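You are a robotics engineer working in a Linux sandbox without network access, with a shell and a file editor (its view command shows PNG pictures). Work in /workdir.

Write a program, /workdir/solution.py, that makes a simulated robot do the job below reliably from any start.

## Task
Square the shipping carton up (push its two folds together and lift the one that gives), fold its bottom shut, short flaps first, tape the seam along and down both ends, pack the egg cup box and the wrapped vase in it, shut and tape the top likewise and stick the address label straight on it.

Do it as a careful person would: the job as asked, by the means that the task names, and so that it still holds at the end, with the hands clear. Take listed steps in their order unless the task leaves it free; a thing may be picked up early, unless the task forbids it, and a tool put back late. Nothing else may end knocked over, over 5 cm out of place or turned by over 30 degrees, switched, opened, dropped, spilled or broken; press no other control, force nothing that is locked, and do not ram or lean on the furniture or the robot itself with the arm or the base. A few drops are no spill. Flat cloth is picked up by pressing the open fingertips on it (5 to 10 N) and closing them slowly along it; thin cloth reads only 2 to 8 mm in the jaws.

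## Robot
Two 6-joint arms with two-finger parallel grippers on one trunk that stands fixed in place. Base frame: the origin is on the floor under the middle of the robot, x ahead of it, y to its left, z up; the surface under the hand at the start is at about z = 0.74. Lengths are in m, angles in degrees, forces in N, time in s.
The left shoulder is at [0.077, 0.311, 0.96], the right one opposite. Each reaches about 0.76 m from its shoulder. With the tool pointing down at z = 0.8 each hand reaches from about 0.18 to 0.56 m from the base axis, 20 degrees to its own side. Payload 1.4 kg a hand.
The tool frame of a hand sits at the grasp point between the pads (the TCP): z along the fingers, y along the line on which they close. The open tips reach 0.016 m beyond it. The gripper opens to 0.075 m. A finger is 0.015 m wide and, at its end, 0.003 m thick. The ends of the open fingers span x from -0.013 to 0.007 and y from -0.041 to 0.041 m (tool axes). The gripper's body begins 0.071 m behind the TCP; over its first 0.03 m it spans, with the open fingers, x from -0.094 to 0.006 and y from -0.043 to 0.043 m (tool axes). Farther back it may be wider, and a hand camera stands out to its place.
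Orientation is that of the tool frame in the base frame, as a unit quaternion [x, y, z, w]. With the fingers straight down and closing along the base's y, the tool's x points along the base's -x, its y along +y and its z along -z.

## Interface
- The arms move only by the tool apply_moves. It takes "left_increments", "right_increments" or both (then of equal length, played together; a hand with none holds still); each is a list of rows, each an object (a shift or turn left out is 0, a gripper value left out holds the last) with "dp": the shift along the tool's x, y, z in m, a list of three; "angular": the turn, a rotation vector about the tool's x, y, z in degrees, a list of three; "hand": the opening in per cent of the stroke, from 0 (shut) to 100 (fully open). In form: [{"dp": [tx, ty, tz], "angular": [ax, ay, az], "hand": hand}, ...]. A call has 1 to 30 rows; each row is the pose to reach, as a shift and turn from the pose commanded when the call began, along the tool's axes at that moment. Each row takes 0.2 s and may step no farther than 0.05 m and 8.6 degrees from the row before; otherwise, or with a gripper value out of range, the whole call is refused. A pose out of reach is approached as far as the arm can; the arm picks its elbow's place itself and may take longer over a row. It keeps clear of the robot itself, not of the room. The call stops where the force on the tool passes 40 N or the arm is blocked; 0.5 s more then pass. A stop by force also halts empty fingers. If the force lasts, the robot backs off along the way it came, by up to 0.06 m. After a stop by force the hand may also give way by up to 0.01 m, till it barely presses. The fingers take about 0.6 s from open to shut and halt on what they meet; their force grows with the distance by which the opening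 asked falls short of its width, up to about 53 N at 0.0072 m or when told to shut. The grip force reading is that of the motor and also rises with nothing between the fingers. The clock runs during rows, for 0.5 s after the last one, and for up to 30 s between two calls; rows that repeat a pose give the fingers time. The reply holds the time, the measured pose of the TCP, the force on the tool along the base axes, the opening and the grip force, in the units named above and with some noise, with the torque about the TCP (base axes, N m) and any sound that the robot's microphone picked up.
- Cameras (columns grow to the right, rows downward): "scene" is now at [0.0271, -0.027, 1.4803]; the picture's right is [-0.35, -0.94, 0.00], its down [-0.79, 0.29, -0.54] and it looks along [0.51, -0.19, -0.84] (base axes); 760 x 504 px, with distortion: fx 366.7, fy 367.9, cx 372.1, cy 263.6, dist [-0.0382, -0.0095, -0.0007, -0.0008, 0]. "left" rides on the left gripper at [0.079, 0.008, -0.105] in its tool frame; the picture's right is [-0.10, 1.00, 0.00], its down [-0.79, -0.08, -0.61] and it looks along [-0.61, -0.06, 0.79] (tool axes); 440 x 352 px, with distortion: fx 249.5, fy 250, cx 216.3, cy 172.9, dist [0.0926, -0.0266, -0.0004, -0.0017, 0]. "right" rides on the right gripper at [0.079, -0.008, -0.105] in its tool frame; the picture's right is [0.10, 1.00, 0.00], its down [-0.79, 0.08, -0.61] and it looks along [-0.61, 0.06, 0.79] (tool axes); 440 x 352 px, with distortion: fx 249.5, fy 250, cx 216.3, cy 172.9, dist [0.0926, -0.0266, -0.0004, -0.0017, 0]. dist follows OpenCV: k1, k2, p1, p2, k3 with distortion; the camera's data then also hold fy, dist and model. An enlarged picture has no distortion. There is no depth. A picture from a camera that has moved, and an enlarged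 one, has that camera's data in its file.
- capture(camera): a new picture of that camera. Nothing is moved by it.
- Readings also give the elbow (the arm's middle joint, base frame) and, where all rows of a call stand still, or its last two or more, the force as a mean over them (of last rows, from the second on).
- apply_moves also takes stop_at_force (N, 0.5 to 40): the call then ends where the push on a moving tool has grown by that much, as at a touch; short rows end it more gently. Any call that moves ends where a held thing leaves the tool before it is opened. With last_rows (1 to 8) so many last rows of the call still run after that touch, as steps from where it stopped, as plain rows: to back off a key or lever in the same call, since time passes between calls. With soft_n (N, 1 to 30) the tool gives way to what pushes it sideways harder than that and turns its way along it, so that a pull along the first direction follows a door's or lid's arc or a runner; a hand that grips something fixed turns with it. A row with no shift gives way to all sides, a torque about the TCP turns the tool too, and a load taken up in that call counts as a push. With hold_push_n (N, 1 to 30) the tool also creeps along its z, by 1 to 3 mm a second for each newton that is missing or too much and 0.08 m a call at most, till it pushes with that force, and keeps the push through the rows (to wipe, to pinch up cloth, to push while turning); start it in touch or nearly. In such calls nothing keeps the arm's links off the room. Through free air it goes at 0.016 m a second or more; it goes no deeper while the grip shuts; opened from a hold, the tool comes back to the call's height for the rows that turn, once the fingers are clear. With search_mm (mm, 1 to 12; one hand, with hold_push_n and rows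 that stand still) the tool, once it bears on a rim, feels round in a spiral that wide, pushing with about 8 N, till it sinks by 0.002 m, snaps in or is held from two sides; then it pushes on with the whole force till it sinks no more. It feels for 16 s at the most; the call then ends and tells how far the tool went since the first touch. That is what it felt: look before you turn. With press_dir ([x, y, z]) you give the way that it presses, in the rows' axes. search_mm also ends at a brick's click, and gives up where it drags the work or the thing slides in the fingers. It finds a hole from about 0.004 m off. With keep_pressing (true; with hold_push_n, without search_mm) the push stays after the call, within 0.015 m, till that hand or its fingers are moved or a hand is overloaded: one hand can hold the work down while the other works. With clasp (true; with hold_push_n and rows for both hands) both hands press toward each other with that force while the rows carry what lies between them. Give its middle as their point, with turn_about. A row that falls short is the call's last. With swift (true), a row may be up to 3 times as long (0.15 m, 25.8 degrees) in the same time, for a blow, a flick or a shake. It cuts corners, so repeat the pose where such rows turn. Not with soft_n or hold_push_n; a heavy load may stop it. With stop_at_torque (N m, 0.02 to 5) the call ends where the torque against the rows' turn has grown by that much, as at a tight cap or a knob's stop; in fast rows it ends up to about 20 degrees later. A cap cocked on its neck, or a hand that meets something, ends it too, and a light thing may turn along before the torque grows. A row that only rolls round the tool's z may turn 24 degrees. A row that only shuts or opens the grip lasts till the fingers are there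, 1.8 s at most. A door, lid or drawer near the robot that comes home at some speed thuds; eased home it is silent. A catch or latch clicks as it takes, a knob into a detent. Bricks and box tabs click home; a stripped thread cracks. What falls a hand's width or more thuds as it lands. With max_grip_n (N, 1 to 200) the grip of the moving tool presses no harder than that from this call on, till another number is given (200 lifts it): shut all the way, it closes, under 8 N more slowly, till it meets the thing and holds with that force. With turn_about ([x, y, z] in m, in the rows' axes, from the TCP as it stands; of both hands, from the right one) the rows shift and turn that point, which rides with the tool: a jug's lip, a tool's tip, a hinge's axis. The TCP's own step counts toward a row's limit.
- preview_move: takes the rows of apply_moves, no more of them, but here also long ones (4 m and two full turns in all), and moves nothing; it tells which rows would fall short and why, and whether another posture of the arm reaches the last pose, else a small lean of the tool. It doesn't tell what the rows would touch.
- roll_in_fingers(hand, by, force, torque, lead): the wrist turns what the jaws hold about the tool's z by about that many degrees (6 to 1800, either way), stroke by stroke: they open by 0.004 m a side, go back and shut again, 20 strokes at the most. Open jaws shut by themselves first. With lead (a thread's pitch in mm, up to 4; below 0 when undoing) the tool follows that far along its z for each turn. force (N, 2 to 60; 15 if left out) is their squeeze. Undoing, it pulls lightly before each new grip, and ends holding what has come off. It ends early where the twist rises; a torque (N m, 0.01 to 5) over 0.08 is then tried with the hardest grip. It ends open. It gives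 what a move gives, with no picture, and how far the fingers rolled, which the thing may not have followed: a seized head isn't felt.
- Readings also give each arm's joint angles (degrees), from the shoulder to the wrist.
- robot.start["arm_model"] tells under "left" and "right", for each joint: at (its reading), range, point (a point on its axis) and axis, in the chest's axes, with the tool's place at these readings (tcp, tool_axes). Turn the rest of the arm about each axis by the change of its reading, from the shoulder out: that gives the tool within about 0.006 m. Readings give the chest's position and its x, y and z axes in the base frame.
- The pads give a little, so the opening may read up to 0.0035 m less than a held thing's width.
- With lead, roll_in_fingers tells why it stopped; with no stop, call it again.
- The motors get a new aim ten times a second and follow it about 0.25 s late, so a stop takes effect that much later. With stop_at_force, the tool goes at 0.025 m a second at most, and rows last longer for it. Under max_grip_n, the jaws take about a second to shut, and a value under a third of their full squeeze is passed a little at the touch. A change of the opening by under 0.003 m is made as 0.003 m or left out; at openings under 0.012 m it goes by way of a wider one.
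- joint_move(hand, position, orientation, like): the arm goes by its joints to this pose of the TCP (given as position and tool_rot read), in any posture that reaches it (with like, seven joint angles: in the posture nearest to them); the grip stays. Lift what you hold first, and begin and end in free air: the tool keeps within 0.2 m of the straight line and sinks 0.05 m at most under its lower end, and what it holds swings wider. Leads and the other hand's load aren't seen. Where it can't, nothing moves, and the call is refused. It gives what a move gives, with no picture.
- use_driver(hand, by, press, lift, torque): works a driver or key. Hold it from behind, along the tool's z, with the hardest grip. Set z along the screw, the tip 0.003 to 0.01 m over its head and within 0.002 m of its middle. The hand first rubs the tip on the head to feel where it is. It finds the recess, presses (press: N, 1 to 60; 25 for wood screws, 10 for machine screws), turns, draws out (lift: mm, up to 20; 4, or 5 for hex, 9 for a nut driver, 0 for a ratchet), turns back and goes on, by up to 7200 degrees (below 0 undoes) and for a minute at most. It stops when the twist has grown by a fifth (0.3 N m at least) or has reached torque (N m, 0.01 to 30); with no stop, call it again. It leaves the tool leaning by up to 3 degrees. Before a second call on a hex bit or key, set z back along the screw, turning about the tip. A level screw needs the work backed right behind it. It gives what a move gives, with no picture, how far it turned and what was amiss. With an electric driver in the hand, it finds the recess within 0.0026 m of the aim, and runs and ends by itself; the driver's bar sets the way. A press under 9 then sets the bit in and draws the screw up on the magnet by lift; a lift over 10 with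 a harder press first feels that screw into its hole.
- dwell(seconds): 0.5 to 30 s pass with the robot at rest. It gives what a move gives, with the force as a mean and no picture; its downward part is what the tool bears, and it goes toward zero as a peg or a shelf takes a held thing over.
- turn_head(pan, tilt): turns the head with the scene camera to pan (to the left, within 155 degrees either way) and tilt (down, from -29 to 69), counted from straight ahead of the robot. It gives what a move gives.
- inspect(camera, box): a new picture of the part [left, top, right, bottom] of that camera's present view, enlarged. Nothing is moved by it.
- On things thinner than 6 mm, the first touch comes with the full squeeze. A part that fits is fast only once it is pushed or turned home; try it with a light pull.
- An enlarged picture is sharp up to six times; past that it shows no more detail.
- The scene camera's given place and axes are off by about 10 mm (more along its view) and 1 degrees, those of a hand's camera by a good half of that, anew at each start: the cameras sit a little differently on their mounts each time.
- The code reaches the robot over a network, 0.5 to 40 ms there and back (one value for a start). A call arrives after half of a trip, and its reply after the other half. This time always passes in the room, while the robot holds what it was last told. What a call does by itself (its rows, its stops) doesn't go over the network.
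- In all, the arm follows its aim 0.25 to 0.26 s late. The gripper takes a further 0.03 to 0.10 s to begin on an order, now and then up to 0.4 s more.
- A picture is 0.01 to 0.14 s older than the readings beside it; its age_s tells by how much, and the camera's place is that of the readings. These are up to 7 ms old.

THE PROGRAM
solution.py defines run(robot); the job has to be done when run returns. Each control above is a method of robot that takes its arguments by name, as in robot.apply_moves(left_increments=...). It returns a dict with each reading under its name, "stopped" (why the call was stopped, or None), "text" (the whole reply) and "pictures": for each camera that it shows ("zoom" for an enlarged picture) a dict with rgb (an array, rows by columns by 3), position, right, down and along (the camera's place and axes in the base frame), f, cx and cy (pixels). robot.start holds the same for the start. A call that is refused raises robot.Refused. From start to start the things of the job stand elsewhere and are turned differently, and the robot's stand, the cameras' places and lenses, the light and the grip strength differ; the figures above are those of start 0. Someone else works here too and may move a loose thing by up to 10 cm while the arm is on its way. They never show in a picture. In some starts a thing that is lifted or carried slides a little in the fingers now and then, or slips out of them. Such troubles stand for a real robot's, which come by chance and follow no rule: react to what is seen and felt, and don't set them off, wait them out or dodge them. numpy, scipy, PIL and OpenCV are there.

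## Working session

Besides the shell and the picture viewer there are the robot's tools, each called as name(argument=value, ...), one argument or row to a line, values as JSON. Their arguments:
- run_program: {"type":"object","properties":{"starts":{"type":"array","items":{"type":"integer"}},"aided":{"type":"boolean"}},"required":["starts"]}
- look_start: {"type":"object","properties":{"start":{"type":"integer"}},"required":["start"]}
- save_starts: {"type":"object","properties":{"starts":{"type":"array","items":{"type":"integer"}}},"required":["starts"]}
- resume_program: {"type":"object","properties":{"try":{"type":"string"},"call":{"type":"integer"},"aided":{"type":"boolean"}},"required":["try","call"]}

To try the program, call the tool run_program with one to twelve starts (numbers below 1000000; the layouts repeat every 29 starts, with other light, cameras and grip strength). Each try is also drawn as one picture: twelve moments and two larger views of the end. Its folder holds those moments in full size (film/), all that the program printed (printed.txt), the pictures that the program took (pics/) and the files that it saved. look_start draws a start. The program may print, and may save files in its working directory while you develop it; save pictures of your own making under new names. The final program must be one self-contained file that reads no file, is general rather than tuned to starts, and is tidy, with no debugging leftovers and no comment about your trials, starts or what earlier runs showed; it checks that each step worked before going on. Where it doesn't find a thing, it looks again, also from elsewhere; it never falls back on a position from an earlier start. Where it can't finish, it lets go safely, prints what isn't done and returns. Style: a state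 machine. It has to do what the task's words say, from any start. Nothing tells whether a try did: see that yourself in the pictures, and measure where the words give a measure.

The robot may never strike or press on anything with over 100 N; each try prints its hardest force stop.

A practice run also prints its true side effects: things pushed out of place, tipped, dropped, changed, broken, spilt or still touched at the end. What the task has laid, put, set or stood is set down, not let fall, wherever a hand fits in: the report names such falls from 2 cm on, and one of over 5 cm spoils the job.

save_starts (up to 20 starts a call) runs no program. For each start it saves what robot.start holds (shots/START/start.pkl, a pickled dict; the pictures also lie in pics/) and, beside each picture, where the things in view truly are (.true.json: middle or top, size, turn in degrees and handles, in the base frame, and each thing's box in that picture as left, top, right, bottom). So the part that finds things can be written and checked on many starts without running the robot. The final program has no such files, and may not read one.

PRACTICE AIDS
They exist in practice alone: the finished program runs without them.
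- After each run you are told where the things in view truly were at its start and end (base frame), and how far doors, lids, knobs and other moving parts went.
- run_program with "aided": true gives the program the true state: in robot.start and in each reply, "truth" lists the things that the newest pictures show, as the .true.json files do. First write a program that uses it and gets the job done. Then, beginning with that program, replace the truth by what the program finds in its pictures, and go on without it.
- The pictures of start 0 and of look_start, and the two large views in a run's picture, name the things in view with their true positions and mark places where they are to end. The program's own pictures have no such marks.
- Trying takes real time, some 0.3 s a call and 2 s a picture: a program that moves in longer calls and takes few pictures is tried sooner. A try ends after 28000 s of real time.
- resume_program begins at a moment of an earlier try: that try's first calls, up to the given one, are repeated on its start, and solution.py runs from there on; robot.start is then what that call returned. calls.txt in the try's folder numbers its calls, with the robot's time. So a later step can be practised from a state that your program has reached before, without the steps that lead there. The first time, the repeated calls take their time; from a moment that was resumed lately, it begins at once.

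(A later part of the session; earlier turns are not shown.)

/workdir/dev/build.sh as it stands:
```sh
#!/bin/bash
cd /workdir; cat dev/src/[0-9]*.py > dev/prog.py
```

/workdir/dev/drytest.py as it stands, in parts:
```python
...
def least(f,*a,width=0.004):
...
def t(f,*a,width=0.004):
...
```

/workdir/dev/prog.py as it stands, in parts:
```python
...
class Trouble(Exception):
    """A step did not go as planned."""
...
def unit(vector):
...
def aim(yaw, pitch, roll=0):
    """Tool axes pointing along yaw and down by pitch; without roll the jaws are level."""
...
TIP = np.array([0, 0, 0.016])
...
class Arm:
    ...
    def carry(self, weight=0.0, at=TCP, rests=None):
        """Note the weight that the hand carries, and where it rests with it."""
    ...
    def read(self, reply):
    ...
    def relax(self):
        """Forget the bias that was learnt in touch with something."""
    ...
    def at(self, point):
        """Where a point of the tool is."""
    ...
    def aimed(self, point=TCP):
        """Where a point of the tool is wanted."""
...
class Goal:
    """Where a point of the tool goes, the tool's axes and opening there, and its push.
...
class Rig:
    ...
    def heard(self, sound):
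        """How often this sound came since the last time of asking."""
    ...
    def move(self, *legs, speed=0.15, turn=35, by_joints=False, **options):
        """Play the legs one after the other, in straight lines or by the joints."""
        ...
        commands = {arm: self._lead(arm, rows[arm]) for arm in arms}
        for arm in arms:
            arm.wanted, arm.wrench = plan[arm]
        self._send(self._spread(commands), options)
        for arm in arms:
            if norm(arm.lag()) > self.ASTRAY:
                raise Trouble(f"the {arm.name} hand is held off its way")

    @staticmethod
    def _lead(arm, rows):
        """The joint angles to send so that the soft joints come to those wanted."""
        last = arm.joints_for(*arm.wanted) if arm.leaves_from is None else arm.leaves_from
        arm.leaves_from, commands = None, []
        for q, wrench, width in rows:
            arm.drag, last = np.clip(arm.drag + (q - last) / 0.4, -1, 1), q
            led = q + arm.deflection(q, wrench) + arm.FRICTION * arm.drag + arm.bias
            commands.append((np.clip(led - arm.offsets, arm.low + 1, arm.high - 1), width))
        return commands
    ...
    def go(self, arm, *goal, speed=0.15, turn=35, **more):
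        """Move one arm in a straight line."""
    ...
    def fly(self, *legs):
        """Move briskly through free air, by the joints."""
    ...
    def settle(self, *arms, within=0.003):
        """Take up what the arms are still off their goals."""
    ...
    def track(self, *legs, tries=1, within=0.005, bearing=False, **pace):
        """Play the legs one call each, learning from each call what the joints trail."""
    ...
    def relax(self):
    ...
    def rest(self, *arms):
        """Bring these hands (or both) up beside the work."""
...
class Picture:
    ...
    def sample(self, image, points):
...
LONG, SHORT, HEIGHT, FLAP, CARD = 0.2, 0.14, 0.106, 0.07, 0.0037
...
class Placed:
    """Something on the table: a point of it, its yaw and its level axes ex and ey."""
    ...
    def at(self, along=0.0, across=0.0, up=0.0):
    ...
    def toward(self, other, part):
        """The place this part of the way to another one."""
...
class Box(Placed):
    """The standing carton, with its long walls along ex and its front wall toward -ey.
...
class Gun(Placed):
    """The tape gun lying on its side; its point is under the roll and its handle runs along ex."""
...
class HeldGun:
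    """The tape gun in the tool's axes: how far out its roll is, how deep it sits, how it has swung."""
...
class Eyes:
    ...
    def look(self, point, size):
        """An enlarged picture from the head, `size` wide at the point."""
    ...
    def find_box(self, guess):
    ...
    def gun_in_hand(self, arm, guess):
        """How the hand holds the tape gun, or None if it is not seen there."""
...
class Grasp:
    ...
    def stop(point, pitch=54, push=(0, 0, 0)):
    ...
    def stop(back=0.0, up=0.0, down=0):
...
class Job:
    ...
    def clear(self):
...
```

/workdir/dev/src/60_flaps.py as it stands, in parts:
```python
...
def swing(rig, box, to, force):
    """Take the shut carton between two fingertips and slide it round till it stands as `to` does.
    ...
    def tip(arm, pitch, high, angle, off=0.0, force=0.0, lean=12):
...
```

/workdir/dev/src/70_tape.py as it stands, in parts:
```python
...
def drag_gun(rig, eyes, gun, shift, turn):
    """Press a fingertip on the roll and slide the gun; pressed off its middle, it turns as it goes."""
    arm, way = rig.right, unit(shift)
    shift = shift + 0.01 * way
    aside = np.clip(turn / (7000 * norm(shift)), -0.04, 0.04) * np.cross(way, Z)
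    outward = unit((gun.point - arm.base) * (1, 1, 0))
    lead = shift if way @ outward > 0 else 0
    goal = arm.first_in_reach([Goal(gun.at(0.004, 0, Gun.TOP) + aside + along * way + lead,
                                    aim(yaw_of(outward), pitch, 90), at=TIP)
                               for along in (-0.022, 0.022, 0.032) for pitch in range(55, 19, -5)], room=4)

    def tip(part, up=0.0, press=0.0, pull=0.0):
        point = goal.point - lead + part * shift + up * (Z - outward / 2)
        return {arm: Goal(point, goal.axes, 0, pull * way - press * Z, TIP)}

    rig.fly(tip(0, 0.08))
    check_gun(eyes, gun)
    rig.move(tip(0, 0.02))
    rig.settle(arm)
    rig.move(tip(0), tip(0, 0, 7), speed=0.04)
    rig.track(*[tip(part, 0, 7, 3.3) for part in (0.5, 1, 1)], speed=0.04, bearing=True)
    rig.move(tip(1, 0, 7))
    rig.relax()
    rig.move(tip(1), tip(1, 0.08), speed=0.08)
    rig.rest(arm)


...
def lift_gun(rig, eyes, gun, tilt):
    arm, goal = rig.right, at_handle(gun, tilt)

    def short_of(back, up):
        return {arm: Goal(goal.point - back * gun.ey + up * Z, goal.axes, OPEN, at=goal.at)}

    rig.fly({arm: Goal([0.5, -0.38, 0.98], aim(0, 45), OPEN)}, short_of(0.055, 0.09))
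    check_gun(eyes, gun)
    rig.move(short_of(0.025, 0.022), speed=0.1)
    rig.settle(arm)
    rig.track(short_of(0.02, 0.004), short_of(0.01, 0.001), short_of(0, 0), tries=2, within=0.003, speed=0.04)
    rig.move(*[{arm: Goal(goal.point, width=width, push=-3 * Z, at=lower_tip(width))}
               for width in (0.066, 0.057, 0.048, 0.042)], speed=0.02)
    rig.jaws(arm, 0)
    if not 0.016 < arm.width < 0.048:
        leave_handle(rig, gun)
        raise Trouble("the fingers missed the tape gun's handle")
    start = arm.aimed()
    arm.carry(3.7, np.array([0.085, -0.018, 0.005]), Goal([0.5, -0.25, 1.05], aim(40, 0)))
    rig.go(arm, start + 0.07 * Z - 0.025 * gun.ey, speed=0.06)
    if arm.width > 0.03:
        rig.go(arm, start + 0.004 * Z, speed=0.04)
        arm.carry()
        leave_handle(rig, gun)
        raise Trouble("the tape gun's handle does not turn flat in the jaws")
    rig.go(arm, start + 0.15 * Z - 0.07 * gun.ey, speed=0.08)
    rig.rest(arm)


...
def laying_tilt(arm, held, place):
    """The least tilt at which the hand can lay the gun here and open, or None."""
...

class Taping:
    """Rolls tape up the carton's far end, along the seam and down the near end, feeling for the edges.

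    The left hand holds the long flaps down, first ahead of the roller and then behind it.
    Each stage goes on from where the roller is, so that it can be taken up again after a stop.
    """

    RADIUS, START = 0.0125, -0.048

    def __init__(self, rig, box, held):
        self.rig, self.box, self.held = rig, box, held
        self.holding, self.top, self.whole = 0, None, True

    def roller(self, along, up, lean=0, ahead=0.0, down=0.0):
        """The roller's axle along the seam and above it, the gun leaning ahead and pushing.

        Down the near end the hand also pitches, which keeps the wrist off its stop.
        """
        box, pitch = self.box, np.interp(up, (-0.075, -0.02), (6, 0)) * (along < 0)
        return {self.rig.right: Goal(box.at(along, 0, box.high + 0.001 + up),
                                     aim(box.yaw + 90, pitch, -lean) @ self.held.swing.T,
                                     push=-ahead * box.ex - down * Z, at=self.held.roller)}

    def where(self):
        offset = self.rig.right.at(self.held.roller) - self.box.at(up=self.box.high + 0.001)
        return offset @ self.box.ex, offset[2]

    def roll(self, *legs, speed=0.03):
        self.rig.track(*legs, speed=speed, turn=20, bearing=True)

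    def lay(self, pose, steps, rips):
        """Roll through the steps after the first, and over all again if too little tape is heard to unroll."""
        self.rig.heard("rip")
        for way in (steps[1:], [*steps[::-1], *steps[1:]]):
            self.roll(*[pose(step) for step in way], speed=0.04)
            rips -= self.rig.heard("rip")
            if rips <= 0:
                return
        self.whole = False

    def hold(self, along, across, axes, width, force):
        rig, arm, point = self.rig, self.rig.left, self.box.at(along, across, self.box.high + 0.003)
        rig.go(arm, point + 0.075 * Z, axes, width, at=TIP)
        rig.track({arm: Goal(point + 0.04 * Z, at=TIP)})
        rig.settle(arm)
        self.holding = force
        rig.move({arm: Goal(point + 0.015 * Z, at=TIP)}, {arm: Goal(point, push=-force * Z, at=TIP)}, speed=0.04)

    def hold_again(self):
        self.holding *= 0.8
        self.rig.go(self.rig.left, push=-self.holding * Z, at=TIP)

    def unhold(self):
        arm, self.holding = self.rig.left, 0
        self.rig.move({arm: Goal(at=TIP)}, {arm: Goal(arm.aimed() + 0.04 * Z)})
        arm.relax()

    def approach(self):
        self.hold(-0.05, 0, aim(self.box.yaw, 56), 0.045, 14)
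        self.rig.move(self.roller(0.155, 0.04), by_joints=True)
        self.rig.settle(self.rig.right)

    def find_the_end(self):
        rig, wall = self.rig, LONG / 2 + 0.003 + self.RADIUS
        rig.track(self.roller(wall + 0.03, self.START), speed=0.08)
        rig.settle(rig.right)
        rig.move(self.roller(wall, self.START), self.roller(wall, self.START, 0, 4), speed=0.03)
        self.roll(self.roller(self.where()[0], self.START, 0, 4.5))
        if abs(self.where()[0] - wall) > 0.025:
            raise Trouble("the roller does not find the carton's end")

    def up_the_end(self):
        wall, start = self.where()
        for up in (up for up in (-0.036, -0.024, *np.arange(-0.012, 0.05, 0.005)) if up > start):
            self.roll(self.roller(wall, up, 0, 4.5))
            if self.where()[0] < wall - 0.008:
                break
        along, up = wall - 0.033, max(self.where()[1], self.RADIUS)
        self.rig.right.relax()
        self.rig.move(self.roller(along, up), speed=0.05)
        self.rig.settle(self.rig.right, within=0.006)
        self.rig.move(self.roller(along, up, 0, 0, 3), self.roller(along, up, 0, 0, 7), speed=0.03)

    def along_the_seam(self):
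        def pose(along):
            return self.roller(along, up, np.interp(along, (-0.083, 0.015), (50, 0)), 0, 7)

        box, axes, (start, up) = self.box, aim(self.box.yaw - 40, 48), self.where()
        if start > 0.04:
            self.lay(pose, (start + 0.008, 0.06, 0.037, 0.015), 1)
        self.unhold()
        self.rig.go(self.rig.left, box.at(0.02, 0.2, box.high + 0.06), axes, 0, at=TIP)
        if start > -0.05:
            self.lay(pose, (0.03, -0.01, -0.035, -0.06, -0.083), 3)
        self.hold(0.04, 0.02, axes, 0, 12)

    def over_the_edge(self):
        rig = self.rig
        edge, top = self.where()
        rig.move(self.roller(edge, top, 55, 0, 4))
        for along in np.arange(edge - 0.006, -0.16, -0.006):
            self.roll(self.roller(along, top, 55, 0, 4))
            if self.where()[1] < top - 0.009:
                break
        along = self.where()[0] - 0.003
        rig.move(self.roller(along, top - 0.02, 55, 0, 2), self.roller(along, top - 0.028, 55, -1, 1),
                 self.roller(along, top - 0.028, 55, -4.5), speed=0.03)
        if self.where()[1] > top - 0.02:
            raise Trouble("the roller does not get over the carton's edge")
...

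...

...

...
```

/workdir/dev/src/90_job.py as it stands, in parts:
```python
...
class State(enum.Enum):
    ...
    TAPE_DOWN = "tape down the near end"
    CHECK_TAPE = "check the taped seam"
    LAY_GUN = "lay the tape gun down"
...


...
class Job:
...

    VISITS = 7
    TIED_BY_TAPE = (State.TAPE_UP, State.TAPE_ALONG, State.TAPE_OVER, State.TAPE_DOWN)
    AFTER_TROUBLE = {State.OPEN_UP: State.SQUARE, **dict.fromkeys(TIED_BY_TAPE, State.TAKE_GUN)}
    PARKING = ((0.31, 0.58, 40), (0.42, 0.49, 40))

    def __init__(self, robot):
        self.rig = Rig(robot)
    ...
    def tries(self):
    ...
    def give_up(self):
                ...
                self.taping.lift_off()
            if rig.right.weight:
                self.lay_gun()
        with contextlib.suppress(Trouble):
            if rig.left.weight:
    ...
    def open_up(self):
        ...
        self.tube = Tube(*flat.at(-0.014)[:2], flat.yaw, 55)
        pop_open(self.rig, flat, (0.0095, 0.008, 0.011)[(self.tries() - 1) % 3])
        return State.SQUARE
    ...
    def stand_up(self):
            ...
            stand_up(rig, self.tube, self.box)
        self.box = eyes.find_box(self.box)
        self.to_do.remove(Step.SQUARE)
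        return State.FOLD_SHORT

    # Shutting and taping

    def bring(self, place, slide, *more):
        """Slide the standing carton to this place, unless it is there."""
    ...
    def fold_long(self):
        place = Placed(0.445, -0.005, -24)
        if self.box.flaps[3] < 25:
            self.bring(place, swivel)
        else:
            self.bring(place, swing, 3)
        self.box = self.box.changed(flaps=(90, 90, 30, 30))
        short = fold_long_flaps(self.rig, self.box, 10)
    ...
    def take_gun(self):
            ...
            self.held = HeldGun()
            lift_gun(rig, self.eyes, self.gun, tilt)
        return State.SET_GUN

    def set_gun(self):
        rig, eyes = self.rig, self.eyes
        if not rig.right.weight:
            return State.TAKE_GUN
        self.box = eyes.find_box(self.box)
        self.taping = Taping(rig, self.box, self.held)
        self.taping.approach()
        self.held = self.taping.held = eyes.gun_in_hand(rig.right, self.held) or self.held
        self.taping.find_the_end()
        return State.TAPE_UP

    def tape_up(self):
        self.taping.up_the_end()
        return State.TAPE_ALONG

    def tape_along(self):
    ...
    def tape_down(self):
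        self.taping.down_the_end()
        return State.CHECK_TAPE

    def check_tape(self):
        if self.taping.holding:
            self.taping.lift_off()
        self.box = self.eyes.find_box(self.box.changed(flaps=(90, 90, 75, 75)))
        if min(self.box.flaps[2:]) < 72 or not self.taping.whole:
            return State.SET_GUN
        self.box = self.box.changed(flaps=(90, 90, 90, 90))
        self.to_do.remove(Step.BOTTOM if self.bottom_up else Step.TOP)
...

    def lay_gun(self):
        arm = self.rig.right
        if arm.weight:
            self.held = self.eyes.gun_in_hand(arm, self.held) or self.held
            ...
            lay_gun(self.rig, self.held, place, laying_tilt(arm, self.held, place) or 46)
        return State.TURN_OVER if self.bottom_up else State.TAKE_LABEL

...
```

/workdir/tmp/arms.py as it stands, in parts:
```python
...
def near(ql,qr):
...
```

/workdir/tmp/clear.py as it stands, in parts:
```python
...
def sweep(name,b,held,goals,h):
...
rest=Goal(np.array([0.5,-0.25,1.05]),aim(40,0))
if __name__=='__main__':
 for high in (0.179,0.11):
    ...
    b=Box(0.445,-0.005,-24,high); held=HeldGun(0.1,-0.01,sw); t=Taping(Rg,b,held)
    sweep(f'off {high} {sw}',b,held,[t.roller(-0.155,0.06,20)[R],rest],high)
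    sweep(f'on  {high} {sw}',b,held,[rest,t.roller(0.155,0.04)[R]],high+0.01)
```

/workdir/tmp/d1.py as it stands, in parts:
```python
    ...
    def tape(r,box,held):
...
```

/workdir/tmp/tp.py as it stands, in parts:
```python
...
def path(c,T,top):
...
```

```bash
cd /workdir; cp -r dev/src tmp/src_119; cat > tmp/e1.py <<'E'
import sys; sys.path.insert(0,'dev'); from ed import sub
sub('90','(0.0095, 0.008, 0.011)[','(0.008, 0.007, 0.009)[')
sub('70','''    rig.move(tip(0), tip(0, 0, 7), speed=0.04)
    rig.track(*[tip(part, 0, 7, 3.3) for part in (0.5, 1, 1)], speed=0.04, bearing=True)
    rig.move(tip(1, 0, 7))
''','''    rig.move(tip(0), tip(0, 0, 5), speed=0.04)
    rig.track(*[tip(part, 0, 5, 2.5) for part in (0.3, 0.7, 1)], speed=0.04, bearing=True)
    rig.move(tip(1, 0, 5))
''')
sub('70','''    start = arm.aimed()
    arm.carry(3.7,''','''    start = arm.aimed()
    arm.relax()
    arm.carry(3.7,''')
s=open('dev/src/70_tape.py').read()
a=s.index('class Taping:')
s=s[:a]+'''class Taping:
    """Rolls tape up the carton's far end, along the seam and down the near end, feeling for the edges.

    The left hand holds the long flaps down, first ahead of the roller and then behind it.
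    Each stage goes on from where the roller is, so that it can be taken up again after a stop.
    """

    RADIUS, START = 0.0125, -0.048

    def __init__(self, rig, box, held):
        self.rig, self.box, self.held = rig, box, held
        self.holding, self.top, self.whole = 0, None, True

    def roller(self, along, up, lean=0, ahead=0.0, down=0.0):
        """The roller's axle along the seam and above it, the gun leaning ahead and pushing.

        Down the near end the hand also pitches, which keeps the wrist off its stop.
        """
        box, pitch = self.box, np.interp(up, (-0.075, -0.02), (6, 0)) * (along < 0)
        return {self.rig.right: Goal(box.at(along, 0, box.high + 0.001 + up),
                                     aim(box.yaw + 90, pitch, -lean) @ self.held.swing.T,
                                     push=-ahead * box.ex - down * Z, at=self.held.roller)}

    def where(self):
        offset = self.rig.right.at(self.held.roller) - self.box.at(up=self.box.high + 0.001)
        return offset @ self.box.ex, offset[2]

    def roll(self, *legs, speed=0.03):
        self.rig.track(*legs, speed=speed, turn=20, bearing=True)

    def lay(self, pose, steps, rips):
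        """Roll through the steps after the first, and over all again if too little tape is heard to unroll."""
        self.rig.heard("rip")
        for way in (steps[1:], [*steps[::-1], *steps[1:]]):
            self.roll(*[pose(step) for step in way], speed=0.04)
            rips -= self.rig.heard("rip")
            if rips <= 0:
                return True
        return False

    def hold(self, along, across, axes, width, force):
        rig, arm, point = self.rig, self.rig.left, self.box.at(along, across, self.box.high + 0.003)
        rig.go(arm, point + 0.075 * Z, axes, width, at=TIP)
        rig.track({arm: Goal(point + 0.04 * Z, at=TIP)})
        rig.settle(arm)
        self.holding = force
        rig.move({arm: Goal(point + 0.015 * Z, at=TIP)}, {arm: Goal(point, push=-force * Z, at=TIP)}, speed=0.04)

    def braced(self, force):
        """The left hand holding the carton down and pushing it along the seam, against the roller."""
        return {self.rig.left: Goal(push=force * self.box.ex - self.holding * Z, at=TIP)}

    def hold_again(self):
        self.holding = min(self.holding, 9)
        self.rig.move(self.braced(0))

    def unhold(self):
        arm, self.holding = self.rig.left, 0
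        self.rig.move({arm: Goal(at=TIP)}, {arm: Goal(arm.aimed() + 0.04 * Z)})
        arm.relax()

    def approach(self):
        self.hold(-0.05, 0, aim(self.box.yaw, 56), 0.045, 14)
        self.rig.move(self.roller(0.152, 0.01), by_joints=True)
        self.rig.settle(self.rig.right)

    def find_the_end(self):
        rig, wall = self.rig, LONG / 2 + 0.003 + self.RADIUS
        rig.track(self.roller(wall + 0.03, self.START), speed=0.08)
        rig.settle(rig.right)
        rig.move(self.roller(wall, self.START), self.roller(wall, self.START, 0, 4) | self.braced(2), speed=0.03)
        self.roll(self.roller(self.where()[0], self.START, 0, 5.5))
        if abs(self.where()[0] - wall) > 0.025:
            raise Trouble("the roller does not find the carton's end")

    def up_the_end(self):
        wall, start = self.where()
        for up in (up for up in (-0.036, -0.024, *np.arange(-0.012, 0.05, 0.005)) if up > start):
            self.roll(self.roller(wall, up, 0, 5.5 if up < -0.01 else 4.5))
            if self.where()[0] < wall - 0.008:
                break
        along, up = wall - 0.033, max(self.where()[1], self.RADIUS)
        self.rig.right.relax()
        self.rig.move(self.roller(along, up) | self.braced(0), speed=0.05)
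        self.rig.settle(self.rig.right, within=0.006)
        self.rig.move(self.roller(along, up, 0, 0, 3), self.roller(along, up, 0, 0, 7), speed=0.03)

    def along_the_seam(self):
        def pose(along):
            return self.roller(along, up, np.interp(along, (-0.083, 0.015), (50, 0)), 0, 7)

        box, axes, (start, up) = self.box, aim(self.box.yaw - 62, 50), self.where()
        if start > 0.04:
            self.whole &= self.lay(pose, (start + 0.008, 0.06, 0.037, 0.015), 1)
        self.unhold()
        self.rig.go(self.rig.left, box.at(0.02, 0.2, box.high + 0.06), axes, 0, at=TIP)
        if start > -0.05:
            self.whole &= self.lay(pose, (0.03, -0.01, -0.035, -0.06, -0.083), 3)
        self.hold(0.04, 0.02, axes, 0, 10)

    def over_the_edge(self):
        rig = self.rig
        edge, top = self.where()
        rig.move(self.roller(edge, top, 55, 0, 4))
        for along in np.arange(edge - 0.006, -0.16, -0.006):
            self.roll(self.roller(along, top, 55, 0, 4))
            if self.where()[1] < top - 0.009:
                break
        along = self.where()[0] - 0.003
        rig.move(self.roller(along, top - 0.02, 55, 0, 2), self.roller(along, top - 0.028, 55, -1, 1),
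                 self.roller(along, top - 0.028, 55, -4.5) | self.braced(-2.5), speed=0.03)
        if self.where()[1] > top - 0.02:
            raise Trouble("the roller does not get over the carton's edge")
        self.top = top - self.RADIUS

    def down_the_end(self):
        def pose(depth):
            return self.roller(along, self.top - depth, 56, -7)

        along = self.where()[0]
        self.rig.heard("snap")
        self.rig.move(pose(0.012) | self.braced(-3.5), speed=0.03)
        self.lay(pose, (0.008, 0.018, 0.03, 0.044), 1)
        for depth in (0.052, 0.059, 0.066):
            self.roll(pose(depth))
            if self.rig.sounds["snap"]:
                break

    def cut(self):
        """Lean the gun back till its blade takes the tape."""
        rig, (along, up) = self.rig, self.where()
        rig.move(self.roller(along, up, 54, -5) | self.braced(-2.5))
        for lean in (50, 44, 38) if rig.heard("snap") else (50, 44, 38, 32, 26):
            self.roll(self.roller(along, up, lean, -5))
            if rig.heard("snap"):
                break

    def lift_off(self):
        """Take the gun off the carton, then the left hand, and carry the gun over it to its rest."""
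        rig, (along, up) = self.rig, self.where()
        point = rig.right.at(self.held.roller)
        off = 0.04 * np.sign(along) * self.box.ex + 0.01 * Z if up < 0 else 0.04 * Z
        rig.right.relax()
        rig.move({rig.right: Goal(point, at=self.held.roller)} | self.braced(0),
                 {rig.right: Goal(point + off, at=self.held.roller)}, speed=0.04)
        self.unhold()
        rig.go(rig.left, rig.left.aimed() + 0.15 * Y + 0.04 * Z)
        rig.rest(rig.left)
        if along < 0:
            rig.move(self.roller(self.where()[0], 0.07, 20), speed=0.1)
            rig.fly({rig.right: Goal([0.42, -0.25, 1.15], aim(45, 0))})
        rig.rest(rig.right)

'''
open('dev/src/70_tape.py','w').write(s)
sub('48','''    @staticmethod
    def paper(''','''    def tape_depth(self, box):
        """How far down the carton's near end the tape reaches."""
        depths, edge = np.arange(0.014, 0.062, 0.002), box.at(-LONG / 2 - 0.002, 0, box.high)
        picture = self.look(edge - 0.04 * Z, 0.3)
        left, middle, right = picture.sample(picture.saturation, np.array(
            [[[edge + (across + step) * box.ey - depth * Z for step in np.linspace(-0.01, 0.01, 9)]
              for depth in depths] for across in (0.046, 0, -0.046)])).mean(2)
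        return min(depths[middle - (left + right) / 2 < 0.1], default=depths[-1])

    @staticmethod
    def paper(''')
sub('90','''    CHECK_TAPE = "check''','''    CUT_TAPE = "cut the tape"
    CHECK_TAPE = "check''')
sub('90','''    VISITS = 7
    TIED_BY_TAPE = (State.TAPE_UP, State.TAPE_ALONG, State.TAPE_OVER, State.TAPE_DOWN)
''','''    VISITS = 8
    TIED_BY_TAPE = (State.TAPE_UP, State.TAPE_ALONG, State.TAPE_OVER, State.TAPE_DOWN, State.CUT_TAPE)
''')
sub('90','''    PARKING = ((0.31, 0.58, 40), (0.42, 0.49, 40))
''','''    PARKING = ((0.31, 0.58, 40), (0.42, 0.49, 40))
    TAPING_PLACE = Placed(0.445, -0.005, -24)
''')
sub('90','''        place = Placed(0.445, -0.005, -24)
        if self.box.flaps[3] < 25:
            self.bring(place, swivel)
        else:
            self.bring(place, swing, 3)
''','''        if self.box.flaps[3] < 25:
            self.bring(self.TAPING_PLACE, swivel)
        else:
            self.bring(self.TAPING_PLACE, swing, 3)
''')
sub('90','''            if rig.right.weight:
                self.lay_gun()
''','''            self.put_gun_down(homeward=True)
''')
sub('90','''            lift_gun(rig, self.eyes, self.gun, tilt)
        return State.SET_GUN
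''','''            lift_gun(rig, self.eyes, self.gun, tilt)
        self.held = self.eyes.gun_in_hand(rig.right, self.held) or self.held
        if abs(self.held.values[2]) > 11 and self.tries() < self.VISITS - 1:
            self.put_gun_down()
            return State.TAKE_GUN
        return State.SET_GUN

    def put_gun_down(self, homeward=False):
        """Lay the gun where it was taken, or as near to its home as the hand can lay it."""
        arm = self.rig.right
        if arm.weight:
            self.held = self.eyes.gun_in_hand(arm, self.held) or self.held
            way = unit((arm.base - self.gun.point) * (1, 1, 0))
            places = [self.gun.toward(self.gun_home, part / 5) for part in range(5, 0, -1) if homeward]
            places += [Gun(*(self.gun.point + far * way)[:2], self.gun.yaw) for far in np.arange(0, 0.1, 0.01)]
            place = next((place for place in places if laying_tilt(arm, self.held, place)), places[-1])
            lay_gun(self.rig, self.held, place, laying_tilt(arm, self.held, place) or 46)
''')
sub('90','''        self.box = eyes.find_box(self.box)
        self.taping = Taping(''','''        self.box = eyes.find_box(self.box)
        if not self.box.near(self.TAPING_PLACE, 0.028, 8) and self.tries() < 4:
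            self.put_gun_down()
            self.bring(self.TAPING_PLACE, swing, 3)
            return State.TAKE_GUN
        self.taping = Taping(''')
sub('90','''        self.taping.down_the_end()
        return State.CHECK_TAPE
''','''        self.taping.down_the_end()
        return State.CUT_TAPE

    def cut_tape(self):
        if not self.trouble:
            self.taping.cut()
        return State.CHECK_TAPE
''')
sub('90','''        if min(self.box.flaps[2:]) < 72 or not self.taping.whole:
            return State.SET_GUN
''','''        depth, enough = self.eyes.tape_depth(self.box), 0.05 if self.tries() == 1 else 0.032
        if min(self.box.flaps[2:]) < 72 or not self.taping.whole or depth < enough:
            return State.SET_GUN
''')
s=open('dev/src/90_job.py').read()
a=s.index('    def lay_gun(self):'); b=s.index('        return State.TURN_OVER if self.bottom_up')
s=s[:a]+'''    def lay_gun(self):
        self.put_gun_down(homeward=not self.bottom_up)
'''+s[b:]
open('dev/src/90_job.py','w').write(s)
E
python3 tmp/e1.py && sh dev/build.sh && python3 --version && cat dev/src/50_wares.py dev/src/60_flaps.py dev/src/80_label.py
```

```text
Python 3.13.15
# ------------------------------------------------------------------------- skills: calibrating

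def calibrate(rig, eyes, flat):
    """Show the flat carton to each camera and the fingertips to the head; True if all agrees."""
    sightings = Calibration(eyes, flat)
    sightings.add_carton(eyes.look(flat.centre, 0.65))
    for arm in rig.arms:
        for turn in (25, -35):
            yaw = yaw_of(flat.centre - arm.base) + turn * arm.side
            views = [Goal(at_height(flat.centre - back * heading(yaw), 0.99),
                          aim(yaw, atan2(0.35, back + 0.08) + 24), 0)
                     for back in (0.2, 0.26, 0.14, 0.32, 0.08, 0.38, 0.02)]
            rig.fly({arm: arm.first_in_reach(views)})
            picture = eyes.picture(arm)
            sightings.add_carton(picture)
            sightings.add_tip(picture, arm)
        rig.rest(arm)
    for spots in ([(0.45, 0.13, 0.97), (0.45, -0.11, 0.97)], [(0.36, 0.14, 0.86), (0.34, -0.07, 0.87)],
                  [(0.57, 0.14, 0.86), (0.56, -0.06, 0.87)], [(0.42, 0.48, 0.86), (0.52, -0.3, 0.95)]):
        rig.fly({arm: Goal(spot, aim(yaw_of(spot - arm.base) - 45 * arm.side, 20, 90 * arm.side), at=TIP)
                 for arm, spot in zip(rig.arms, spots)})
        for arm in rig.arms:
            sightings.add_tip(eyes.look(arm.at(TIP), 0.2), arm)
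    agreed = sightings.solve()
    rig.wait(0.5)
    for arm in rig.arms:
        arm.stay()
    rig.rest()
    return agreed


# ------------------------------------------------------------------------------ skills: the wares

class Grasp:
    """A grip across a ware: `along` from its middle, leaning back along it and tilted across it."""

    def __init__(self, ware, lean, tilt, along):
        self.ware, self.lean, self.tilt, self.along = ware, lean, tilt, along
        self.loose, self.firm = ware.size[1] + 0.014, abs(tilt) <= 20

    def goal(self, centre, yaw, up=0.0, width=None, tilt=None, down=0):
        """The hand's goal for the ware at this place; the lower fingertip keeps off the table."""
        tilt = self.tilt if tilt is None else tilt
        lowest = 0.005 + ((width or self.loose) / 2 + 0.003) * abs(sin(tilt)) + 0.007 * sin(self.lean)
        up += max(-0.008, lowest - self.ware.size[2] / 2)
        return Goal(centre + self.along * heading(yaw) + up * Z,
                    rot(heading(yaw), tilt) @ aim(yaw, 90 - self.lean), width, -down * Z, TIP)


def plan_grasp(arm, item):
    """The most upright grasp of the item that the arm reaches, and the yaw of the hand."""
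    choices = itertools.product(range(0, 46, 5), range(-44, 45, 4), (0, -0.02, 0.02))
    for choice in sorted(choices, key=lambda choice: choice[0] + 3 * abs(choice[1]) + 700 * abs(choice[2])):
        grasp = Grasp(item.ware, *choice)
        for yaw in sorted((item.yaw, item.yaw + 180), key=lambda yaw: abs(wrap(yaw))):
            goals = grasp.goal(item.centre, yaw), hover(grasp.goal(item.centre, yaw))
            if all(arm.room(goal.point, goal.axes, TIP) >= 4 for goal in goals):
                return grasp, yaw
    raise Trouble(f"the {item.ware.name} is out of reach")


def hover(goal, width=OPEN):
    return Goal(goal.point + goal.axes @ (0.02, 0, -0.11), goal.axes, width, at=TIP)


def seek(rig, eyes, ware):
    """Find a ware with the head's camera, or else with that of the left hand."""
    arm = rig.left
    rig.aside(arm)
    try:
        return eyes.find_item(ware)
    except Trouble:
        for spot in np.array([(0.27, 0.6, 1), (0.42, 0.47, 1), (0.45, 0.27, 1), (0.38, 0.05, 1)]):
            rig.fly({arm: Goal(spot, aim(yaw_of(spot - arm.base), 70), OPEN)})
            seen = eyes.item_under(arm, Item(ware, *spot[:2], 0))
            if seen:
                return seen
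        raise


def take_hold(rig, eyes, item):
    """Close the left hand on the item, after checking from above it that it still lies there."""
    arm = rig.left
    rig.relax()
    for _ in range(4):
        grasp, yaw = plan_grasp(arm, item)
        rig.fly({arm: hover(grasp.goal(item.centre, yaw))})
        rig.settle(arm)
        seen = eyes.item_under(arm, item)
        if not seen:
            raise Trouble(f"the {item.ware.name} is no longer there")
        if norm(seen.point - item.point) < 0.015 and abs(wrap(seen.yaw - yaw, 180)) < 6:
            break
        item = seen
    else:
        raise Trouble(f"the {item.ware.name} keeps moving")
    centre = (item.centre + seen.centre) / 2
    above = grasp.goal(centre, yaw, width=OPEN)
    above.point = above.point - 0.045 * above.axes[:, 2]
    rig.move({arm: above}, speed=0.1)
    rig.settle(arm)
    rig.track({arm: grasp.goal(centre, yaw, width=OPEN)}, speed=0.05)
    if arm.lag() @ arm.axes[:, 2] > 0.015:
        raise Trouble(f"the fingers landed on the {item.ware.name}")
    rig.move({arm: grasp.goal(centre, yaw, width=grasp.loose)})
    rig.settle(arm)
    rig.jaws(arm, 0, force=20 if grasp.firm else 6)
    check_held(arm, item.ware)
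    return grasp


def lift(rig, grasp):
    arm = rig.left
    arm.carry(1)
    rig.move({arm: hover(Goal(arm.aimed(TIP), arm.wanted[1]), None)}, speed=0.1)
    check_held(arm, grasp.ware)


def draw_nearer(rig):
    """Slide what the left hand holds toward its shoulder and let go of it."""
    arm = rig.left
    way = unit((arm.base - arm.position) * (1, 1, 0))
    rig.track(*[{arm: Goal(arm.aimed() + far * way, push=0.7 * way - Z)} for far in (0.03, 0.06, 0.09)],
              speed=0.05, bearing=True)
    rig.jaws(arm, OPEN)
    rig.relax()
    rig.move({arm: hover(Goal(arm.aimed(TIP), arm.wanted[1]))}, speed=0.1)


def check_held(arm, ware):
    if not ware.size[2] - 0.008 < arm.width < OPEN - 0.004:
        raise Trouble(f"the {ware.name} is not in the hand")


def set_down(rig, grasp, place):
    """Lay the held ware on the table as `place` lies."""
    arm = rig.left

    def over(up, **more):
        return {arm: grasp.goal(place.centre, place.yaw, up, tilt=grasp.tilt / 2, **more)}

    rig.fly(over(0.09))
    check_held(arm, grasp.ware)
    rig.track(over(0.025), speed=0.1)
    arm.carry()
    rig.track(over(0, down=1), speed=0.04)
    rig.jaws(arm, OPEN)
    rig.move({arm: hover(over(0)[arm])}, speed=0.1)


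def lay_in(rig, grasp, box, side):
    """Lay the held ware on the carton's floor, along the long wall on this side.

    The hand comes upright on the way down: only so does it fit between the short flaps.
    """
    arm, (_, width, high) = rig.left, grasp.ware.size

    def over(up, forward=0):
        part = np.clip((0.2 - up) / 0.12, 0, 1)
        across = side * part * (0.06 - width / 2 - 0.15 * max(up - 0.025, 0))
        return {arm: Goal(box.at(0, across, 0.019 + high / 2 + up),
                          rot(box.ex, 11 * side * part) @ aim(box.yaw, 74 + 18 * part + forward))}

    rig.fly({arm: Goal([0.38, 0.38, 1.0], aim(box.yaw, 74))}, over(0.215))
    rig.settle(arm)
    check_held(arm, grasp.ware)
    for up in (0.14, 0.08, 0.05, 0.025, 0):
        rig.track(over(up), speed=0.08 if up > 0.06 else 0.04)
        if arm.lag()[2] < -0.012:
            break
    if arm.position[2] > TABLE + 0.1:
        raise Trouble(f"the {grasp.ware.name} does not go down into the carton")
    arm.carry()
    rig.move({arm: Goal(arm.aimed() - 0.004 * side * box.ey, width=arm.width + 0.011)}, max_grip_n=200)
    for forward in (0, 5, 8):
        rig.move(over(0.05, forward), speed=0.05)
        if arm.lag()[2] < 0.009:
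            break
        rig.move(over(up, forward), speed=0.05)
    rig.move(over(0.08), over(0.14), over(0.19), speed=0.1)


# ------------------------------------------------------------------- skills: the standing carton

def fold_short_flaps(rig, box, hold):
    """Bend both short flaps far in, so that they spring back level; the lesser angle reached."""
    point = np.array([0.003, 0, 0.016])

    def hinge(arm):
        return box.at(-arm.side * LONG / 2, -arm.side * 0.004, box.high)

    def tips(angle, force=0.0, off=0.0, up=0.0):
        pitch, leg = np.interp(angle, (0, 90, 130), (40, 55, 60)), {}
        for arm in rig.arms:
            inward = arm.side * box.ex
            along, onto = sin(angle) * inward + cos(angle) * Z, cos(angle) * inward - sin(angle) * Z
            axes = frame(cos(14) * (cos(pitch) * inward - sin(pitch) * Z) + sin(14) * box.ey,
                         x=-sin(pitch) * inward - cos(pitch) * Z)
            leg[arm] = Goal(hinge(arm) + 0.045 * along - (0.004 + off) * onto + up * Z, axes, 0, force * onto, point)
        return leg

    rig.fly(tips(0, 0, 0.05, 0.04))
    rig.move(tips(0, 0, 0.02))
    rig.settle(*rig.arms)
    rig.move(tips(0), speed=0.04)
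    rig.track(*[tips(angle, force) for angle, force in (
        (10, 1), (20, 1.5), (30, 2), (45, 2), (60, 2.5), (75, 3), (90, 3), (105, 3), (120, 3.5), (135, 4),
        (150, 4.5), (150, 4.5))], speed=0.04)
    rig.wait(hold)
    reached = min(atan2(arm.side * (arm.at(point) - hinge(arm)) @ box.ex, (arm.at(point) - hinge(arm))[2]) % 360
                  for arm in rig.arms)
    rig.relax()
    rig.move(tips(130, 2), tips(110, 1), tips(90), tips(70, 0, 0.02), tips(30, 0, 0.05, 0.04), speed=0.08)
    rig.rest()
    return reached


def swivel(rig, box, to):
    """Pinch the upright back flap and slide the carton round till it stands as `to` does."""
    arm = rig.left

    def pinch(part, up=0.0, width=None):
        place = box.toward(to, part)
        return {arm: Goal(place.at(-0.03, SHORT / 2 + 0.0015, box.high + 0.05 + up), aim(place.yaw, 42), width)}

    rig.fly(pinch(0, 0.052, 0.053))
    rig.settle(arm)
    rig.track(pinch(0), speed=0.08)
    rig.settle(arm)
    rig.jaws(arm, 0, force=20)
    check_pinched(arm)
    rig.move(*[pinch(part) for part in np.linspace(0, 1, 7)[1:]], speed=0.08, turn=25)
    rig.settle(arm)
    rig.jaws(arm, 0.045)
    rig.move(pinch(1, 0.055))
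    rig.rest(arm)


def fold_long_flaps(rig, box, hold):
    """Fold both long flaps down on the short ones; how far above the hinges the higher tip stayed."""
    def tips(inward, up, force=0.0):
        angle = max(0, atan2(inward, up))
        return {arm: Goal(box.at(0, arm.side * (0.075 + 0.002 * cos(angle) - inward), box.high + 0.003 + up),
                          aim(box.yaw - 48 * arm.side, 35), 0,
                          -force * (arm.side * cos(angle) * box.ey + sin(angle) * Z), TIP) for arm in rig.arms}

    rig.fly(tips(-0.04, 0.1))
    rig.move(tips(-0.025, 0.046))
    rig.settle(*rig.arms)
    rig.track(tips(-0.01, 0.046), tips(0, 0.046), speed=0.04)
    rig.track(tips(0.008, 0.046, 3), tips(0.02, 0.045, 5), tips(0.032, 0.04, 5.5), tips(0.041, 0.031, 5.5),
              tips(0.047, 0.021, 5.5), tips(0.049, 0.011, 5.5), tips(0.049, 0.002, 6), tries=2, speed=0.04)
    rig.move(tips(0.049, 0, 8))
    rig.wait(hold)
    short = max(arm.at(TIP)[2] for arm in rig.arms) - TABLE - box.high
    rig.relax()
    rig.move(tips(0.046, 0.012, 2), tips(0.04, 0.03), tips(0.02, 0.06), tips(-0.04, 0.09), speed=0.08)
    rig.rest()
    return short


def swing(rig, box, to, force):
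    """Take the shut carton between two fingertips and slide it round till it stands as `to` does.

    The hands are rolled, so that their cameras pass over the label feeder.
    """
    def tips(part, off=0.0, press=0.0, up=0.0):
        place = box.toward(to, part)
        return {arm: Goal(place.at(0, arm.side * (0.0765 + off), box.high - 0.05 + up),
                          aim(place.yaw - 58 * arm.side, 45, -70 * arm.side), 0, -arm.side * press * place.ey, TIP)
                for arm in rig.arms}

    rig.fly(tips(0, 0.05, 0, 0.1))
    rig.move(tips(0, 0.025))
    rig.settle(*rig.arms)
    rig.move(tips(0), tips(0, 0, force), speed=0.04)
    rig.track(*[tips(part, 0, force) for part in (0.25, 0.5, 0.75, 1, 1)], speed=0.06, turn=20, bearing=True)
    rig.move(tips(1), tips(1, 0.025), speed=0.05)
    rig.relax()
    rig.move(tips(1, 0.05, 0, 0.1))
    rig.rest()


def turn_over(rig, box):
    """Lift the carton between two fingertips on its long walls and roll it onto its taped bottom."""
    def tip(arm, pitch, high, angle, off=0.0, force=0.0, lean=12):
        way = cos(pitch) * box.ex - sin(pitch) * Z
        return Goal(box.at(0, arm.side * (0.0745 + off), high),
                    frame(sin(lean) * way - arm.side * cos(lean) * box.ey,
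                          x=cos(325 - angle) * box.ex + sin(325 - angle) * Z),
                    0, force * (0.047 * Z - arm.side * box.ey), TIP)

    def room(arm, pitch):
        goals = tip(arm, pitch, before, 0, 0.02), tip(arm, pitch, 0.155, 30), tip(arm, pitch, after, 180, 0.02)
        return min(arm.room(goal.point, goal.axes, TIP) for goal in goals) - abs(pitch - 50) / 20

    def tips(*pose, **more):
        return {arm: tip(arm, pitch, *pose, **more) for arm, pitch in pitches.items()}

    before, after, force = 0.106, 0.075, 9.5
    pitches = {arm: max(range(20, 81, 5), key=lambda pitch: room(arm, pitch)) for arm in rig.arms}
    rig.fly(tips(0.2, 0, 0.05, lean=30))
    rig.move(tips(before + 0.02, 0, 0.025, lean=20), tips(before, 0, 0.015))
    rig.settle(*rig.arms)
    rig.move(tips(before, 0), tips(before, 0, 0, force), speed=0.04)
    rig.move(*[tips(high, angle, 0, force) for high, angle in (
        (0.13, 0), (0.155, 30), (0.155, 90), (0.15, 150), (0.125, 180), (after + 0.015, 180))], speed=0.06, turn=25)
    rig.move(tips(after - 0.002, 180, 0, force), tips(after, 180), tips(after, 180, 0.02), speed=0.04)
    rig.relax()
    rig.move(tips(after + 0.03, 175, 0.04, lean=18), tips(0.2, 120, 0.05, lean=30))
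    rig.rest()

# ---------------------------------------------------------------------------- skills: the label

def under_label(width, roll, deep=HeldLabel.DEEP):
    """The point of the lower finger on which the label's edge lies."""
    return np.array([0, -width / 2 * np.sign(roll), 0.016 - deep])


def raised(far_end, place, angle):
    """Where the crease beside the fingers is, with the label's far end down and the rest raised."""
    return far_end - 2 * Label.STRIP * (cos(angle) * place.ex - sin(angle) * Z)


def peel_label(rig, eyes, label):
    """Lift the label's overhanging end with one finger, pinch it and peel the rest off the feeder.

    Tells which way the hand is rolled.
    """
    arm = rig.right
    crease = label.centre - Label.STRIP / 2 * label.ex

    def edge(angle, back=0.0, up=0.0, width=0.042):
        point = crease - Label.STRIP * (cos(angle) * label.ex - sin(angle) * Z) - back * label.ex + up * Z
        return {arm: Goal(point, aim(label.yaw, pitch, roll), width, at=under_label(width, roll))}

    def room(pitch, roll):
        return min(arm.room(label.centre - 0.07 * label.ex + up * Z, aim(label.yaw, pitch, roll)) for up in (0, 0.09))

    pitch, roll = max(itertools.product((40, 45, 50, 55), (90, -90)),
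                      key=lambda pose: min(room(*pose), 12) - abs(pose[0] - 43) / 5 - pose[1] / 900)
    rig.fly(edge(0, 0, 0.09))
    seen = eyes.measure_label(label, eyes.picture(arm))
    if not seen or not seen.near(label, 0.02, 8):
        raise Trouble("the label is no longer there")
    rig.move(edge(0, 0.022, 0.02))
    rig.settle(arm)
    rig.track(edge(0, 0.02, -0.005), edge(0, 0, -0.005), speed=0.04)
    rig.settle(arm, within=0.002)
    rig.track(*[edge(pitch * part) for part in (0.33, 0.66, 0.9)], speed=0.03)
    rig.move(*[edge(pitch * 0.9, width=width) for width in (0.03, 0.02, 0.01, 0)], speed=0.02, max_grip_n=20)
    rig.wait(1)
    far_end = label.centre + (Label.LENGTH / 2 + 0.004) * label.ex
    rig.move(*[{arm: Goal(raised(far_end, label, angle), at=HeldLabel(roll).crease)} for angle in (15, 30, 45)],
             speed=0.04)
    rig.go(arm, arm.aimed() + 0.06 * Z, speed=0.08)
    return roll


def lay_label(rig, place, held):
    """Lay the label down from its far end on, pin it with the left hand and let go of it."""
    right = rig.right

    def lowered(angle, up=0.0):
        far_end = place.centre + (Label.LENGTH / 2 - 0.003 * angle / 45) * place.ex
        return {right: Goal(raised(far_end, place, angle) + up * Z, aim(place.yaw, 35, held.roll) @ held.twist.T,
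                            at=held.crease)}

    rig.move(lowered(45, 0.06), by_joints=True)
    rig.track(lowered(45, 0.012), speed=0.06)
    rig.settle(right, within=0.002)
    rig.track(lowered(45), lowered(30, -0.002), lowered(15, -0.004), lowered(0, -0.003), speed=0.03)
    press_on(rig, place, 0.035)
    tip = right.aimed(TIP)
    rig.move(*[{right: Goal(tip, width=width, at=under_label(width, held.roll, 0))}
               for width in (0.008, 0.016, 0.024)], speed=0.03, max_grip_n=200)
    rig.go(right, right.aimed() - 0.035 * place.ex + 0.005 * Z, speed=0.03)
    rig.go(right, right.aimed() - 0.02 * place.ex + 0.08 * Z)
    rig.rest(right)
    let_up(rig)


def press_on(rig, label, along):
    """Press the left fingertips on the label, this far from its middle."""
    arm, point = rig.left, label.centre + along * label.ex
    rig.fly({arm: Goal(point + 0.03 * Z, aim(label.yaw - 55, 55), 0, at=TIP)})
    rig.settle(arm, within=0.005)
    rig.move({arm: Goal(point, at=TIP)}, {arm: Goal(point, push=-6 * Z, at=TIP)}, speed=0.04)


def let_up(rig):
    arm = rig.left
    rig.move({arm: Goal(at=TIP)}, {arm: Goal(arm.aimed() + 0.035 * Z)})
```

```bash
cd /workdir; cat > tmp/e2.py <<'E'
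import sys; sys.path.insert(0,'dev'); from ed import sub
sub('70','Goal([0.5, -0.25, 1.05], aim(40, 0))','Goal([0.46, -0.27, 1.15], aim(42, 0))')
sub('70','''            rig.fly({rig.right: Goal([0.42, -0.25, 1.15], aim(45, 0))})
''','')
sub('90','''        if self.taping.holding:
            self.taping.lift_off()
''','''        if not self.trouble:
            self.taping.lift_off()
''')
E
python3 tmp/e2.py; sh dev/build.sh; cat > tmp/clear2.py <<'E'
exec(open('tmp/clear.py').read().split("if __name__")[0])
rest=Goal(np.array([0.46,-0.27,1.15]),aim(42,0))
for high in (0.179,0.11):
  for sw in (0,-12,12):
    b=Box(0.45,-0.008,-24,high); held=HeldGun(0.1,-0.01,sw); t=Taping(Rg,b,held)
    sweep(f'off {high} {sw}',b,held,[t.roller(-0.155,0.07,20)[R],rest],high)
    sweep(f'  on',b,held,[rest,t.roller(0.152,0.01)[R]],high+0.01)
sys.path.insert(0,'dev')
from drytest import *
def tape(r,b,held):
    r.sounds=collections.Counter(); r.right.carry(3.7,np.array([0.085,-0.018,0.005]),rest); r.rest()
    T=Taping(r,b,held); T.approach(); T.find_the_end(); r.move(T.roller(0.116,0.0125,0,4)); r.move(T.roller(0.083,0.0125)); T.along_the_seam(); r.move(T.roller(-0.118,0.0,55,-4)); T.top=0; T.down_the_end(); T.cut(); T.lift_off()
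for high in (0.179,0.11):
  for sw in (0,-11,11):
    for x,y,yaw in ((0.445,-0.005,-24),(0.465,-0.015,-29),(0.425,0.01,-19)):
      print(high,sw,yaw,least(tape,Box(x,y,yaw,high),HeldGun(0.1,-0.01,sw)))
E
python3 tmp/clear2.py
```

```text
off 0.179 0 [ 77  52  45  38  32  28  50  87 129] [41, 30]
  on [128 107  85  64  47  44  43  40  38] [30, 30]
off 0.179 -12 [77 52 43 37 32 31 32 54 92] [38, 30]
  on [90 76 66 60 61 57 52 46 38] [30, 11]
off 0.179 12 [ 77  51  43  35  29  49  85 126 168] [43, 30]
  on [167 142 114  86  60  45  44  41  38] [30, 32]
off 0.11 0 [ 77  61  62  64  66  70  87 117 154] [41, 30]
  on [149 130 110  90  72  61  52  44  38] [30, 30]
off 0.11 -12 [ 77  60  60  63  66  74  84 100 129] [38, 30]
  on [123 111  98  86  76  64  53  45  38] [30, 33]
off 0.11 12 [ 77  59  59  60  62  78 109 148 189] [36, 30]
  on [185 161 135 108  84  66  57  47  38] [30, 28]
0.179 0 -24 (-99, '')
0.179 0 -29 (-99, '')
0.179 0 -19 (10, '3+', 1948, 'l')
0.179 -11 -24 (-99, '')
0.179 -11 -29 (-99, '')
0.179 -11 -19 (9, '0+', 1996, 'r')
0.179 11 -24 (-99, '')
0.179 11 -29 (-99, '')
0.179 11 -19 (10, '3+', 1948, 'l')
0.11 0 -24 (9, '3-', 1881, 'r')
0.11 0 -29 (-99, '')
0.11 0 -19 (7, '3-', 1881, 'r')
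0.11 -11 -24 (13, '0+', 1996, 'r')
0.11 -11 -29 (-99, '')
0.11 -11 -19 (9, '0+', 1996, 'r')
0.11 11 -24 (-8, '3-', 1881, 'r')
0.11 11 -29 (-99, '')
0.11 11 -19 (-10, '3-', 1881, 'r')
```

```bash
cd /workdir; sed -n '1881p;1948p;1996p' dev/prog.py; cat > tmp/dry1.py <<'E'
import sys; sys.path.insert(0,'dev')
from drytest import *
rest=Goal(np.array([0.46,-0.27,1.15]),aim(42,0))
def tape(r,b,held):
    r.sounds=collections.Counter(); r.right.carry(3.7,np.array([0.085,-0.018,0.005]),rest); r.rest()
    T=Taping(r,b,held); T.approach(); T.find_the_end(); r.move(T.roller(0.116,0.0125,0,4)); r.move(T.roller(0.083,0.0125)); T.along_the_seam(); r.move(T.roller(-0.118,0.0,55,-4)); T.top=0; T.down_the_end(); T.cut(); T.lift_off()
for high in (0.179,0.11):
  for sw in (0,-11,11):
    for x,y,yaw in ((0.445,-0.005,-24),(0.465,-0.015,-29),(0.425,0.01,-19)):
      print(high,sw,yaw,end=' '); t(tape,Box(x,y,yaw,high),HeldGun(0.1,-0.01,sw))
E
python3 tmp/dry1.py
```

```text
        self.rig.track(*legs, speed=speed, turn=20, bearing=True)
        self.rig.go(self.rig.left, box.at(0.02, 0.2, box.high + 0.06), axes, 0, at=TIP)
        rig.move({rig.right: Goal(point, at=self.held.roller)} | self.braced(0),
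0.179 0 -24 TROUBLE the left hand cannot reach [0.54 0.18 0.99] [6, 1948]
tape   []
0.179 0 -29 TROUBLE the left hand cannot reach [0.58 0.16 0.99] [6, 1948]
tape   []
0.179 0 -19 tape   []
0.179 -11 -24 TROUBLE the left hand cannot reach [0.54 0.18 0.99] [6, 1948]
tape   []
0.179 -11 -29 TROUBLE the left hand cannot reach [0.58 0.16 0.99] [6, 1948]
tape   []
0.179 -11 -19 tape   []
0.179 11 -24 TROUBLE the left hand cannot reach [0.54 0.18 0.99] [6, 1948]
tape   []
0.179 11 -29 TROUBLE the left hand cannot reach [0.58 0.16 0.99] [6, 1948]
tape   []
0.179 11 -19 tape   []
0.11 0 -24 tape   []
0.11 0 -29 TROUBLE the left hand cannot reach [0.58 0.16 0.92] [6, 1948]
tape   []
0.11 0 -19 tape   [(('roll', 1881, 'r'), (7, '3-'))]
0.11 -11 -24 tape   []
0.11 -11 -29 TROUBLE the left hand cannot reach [0.58 0.16 0.92] [6, 1948]
tape   []
0.11 -11 -19 tape   []
0.11 11 -24 tape   [(('roll', 1881, 'r'), (1, '3-')), (('down_the_end', 1974, 'r'), (1, '3-')), (('cut', 1984, 'r'), (3, '3-')), (('lift_off', 1996, 'r'), (1, '3-')), (('lift_off', 2002, 'r'), (5, '3-'))]
0.11 11 -29 TROUBLE the left hand cannot reach [0.58 0.16 0.92] [6, 1948]
tape   []
0.11 11 -19 tape   [(('roll', 1881, 'r'), (1, '3-')), (('down_the_end', 1974, 'r'), (1, '3-')), (('cut', 1984, 'r'), (3, '3-')), (('lift_off', 1996, 'r'), (1, '3-')), (('lift_off', 2002, 'r'), (4, '3-'))]
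```

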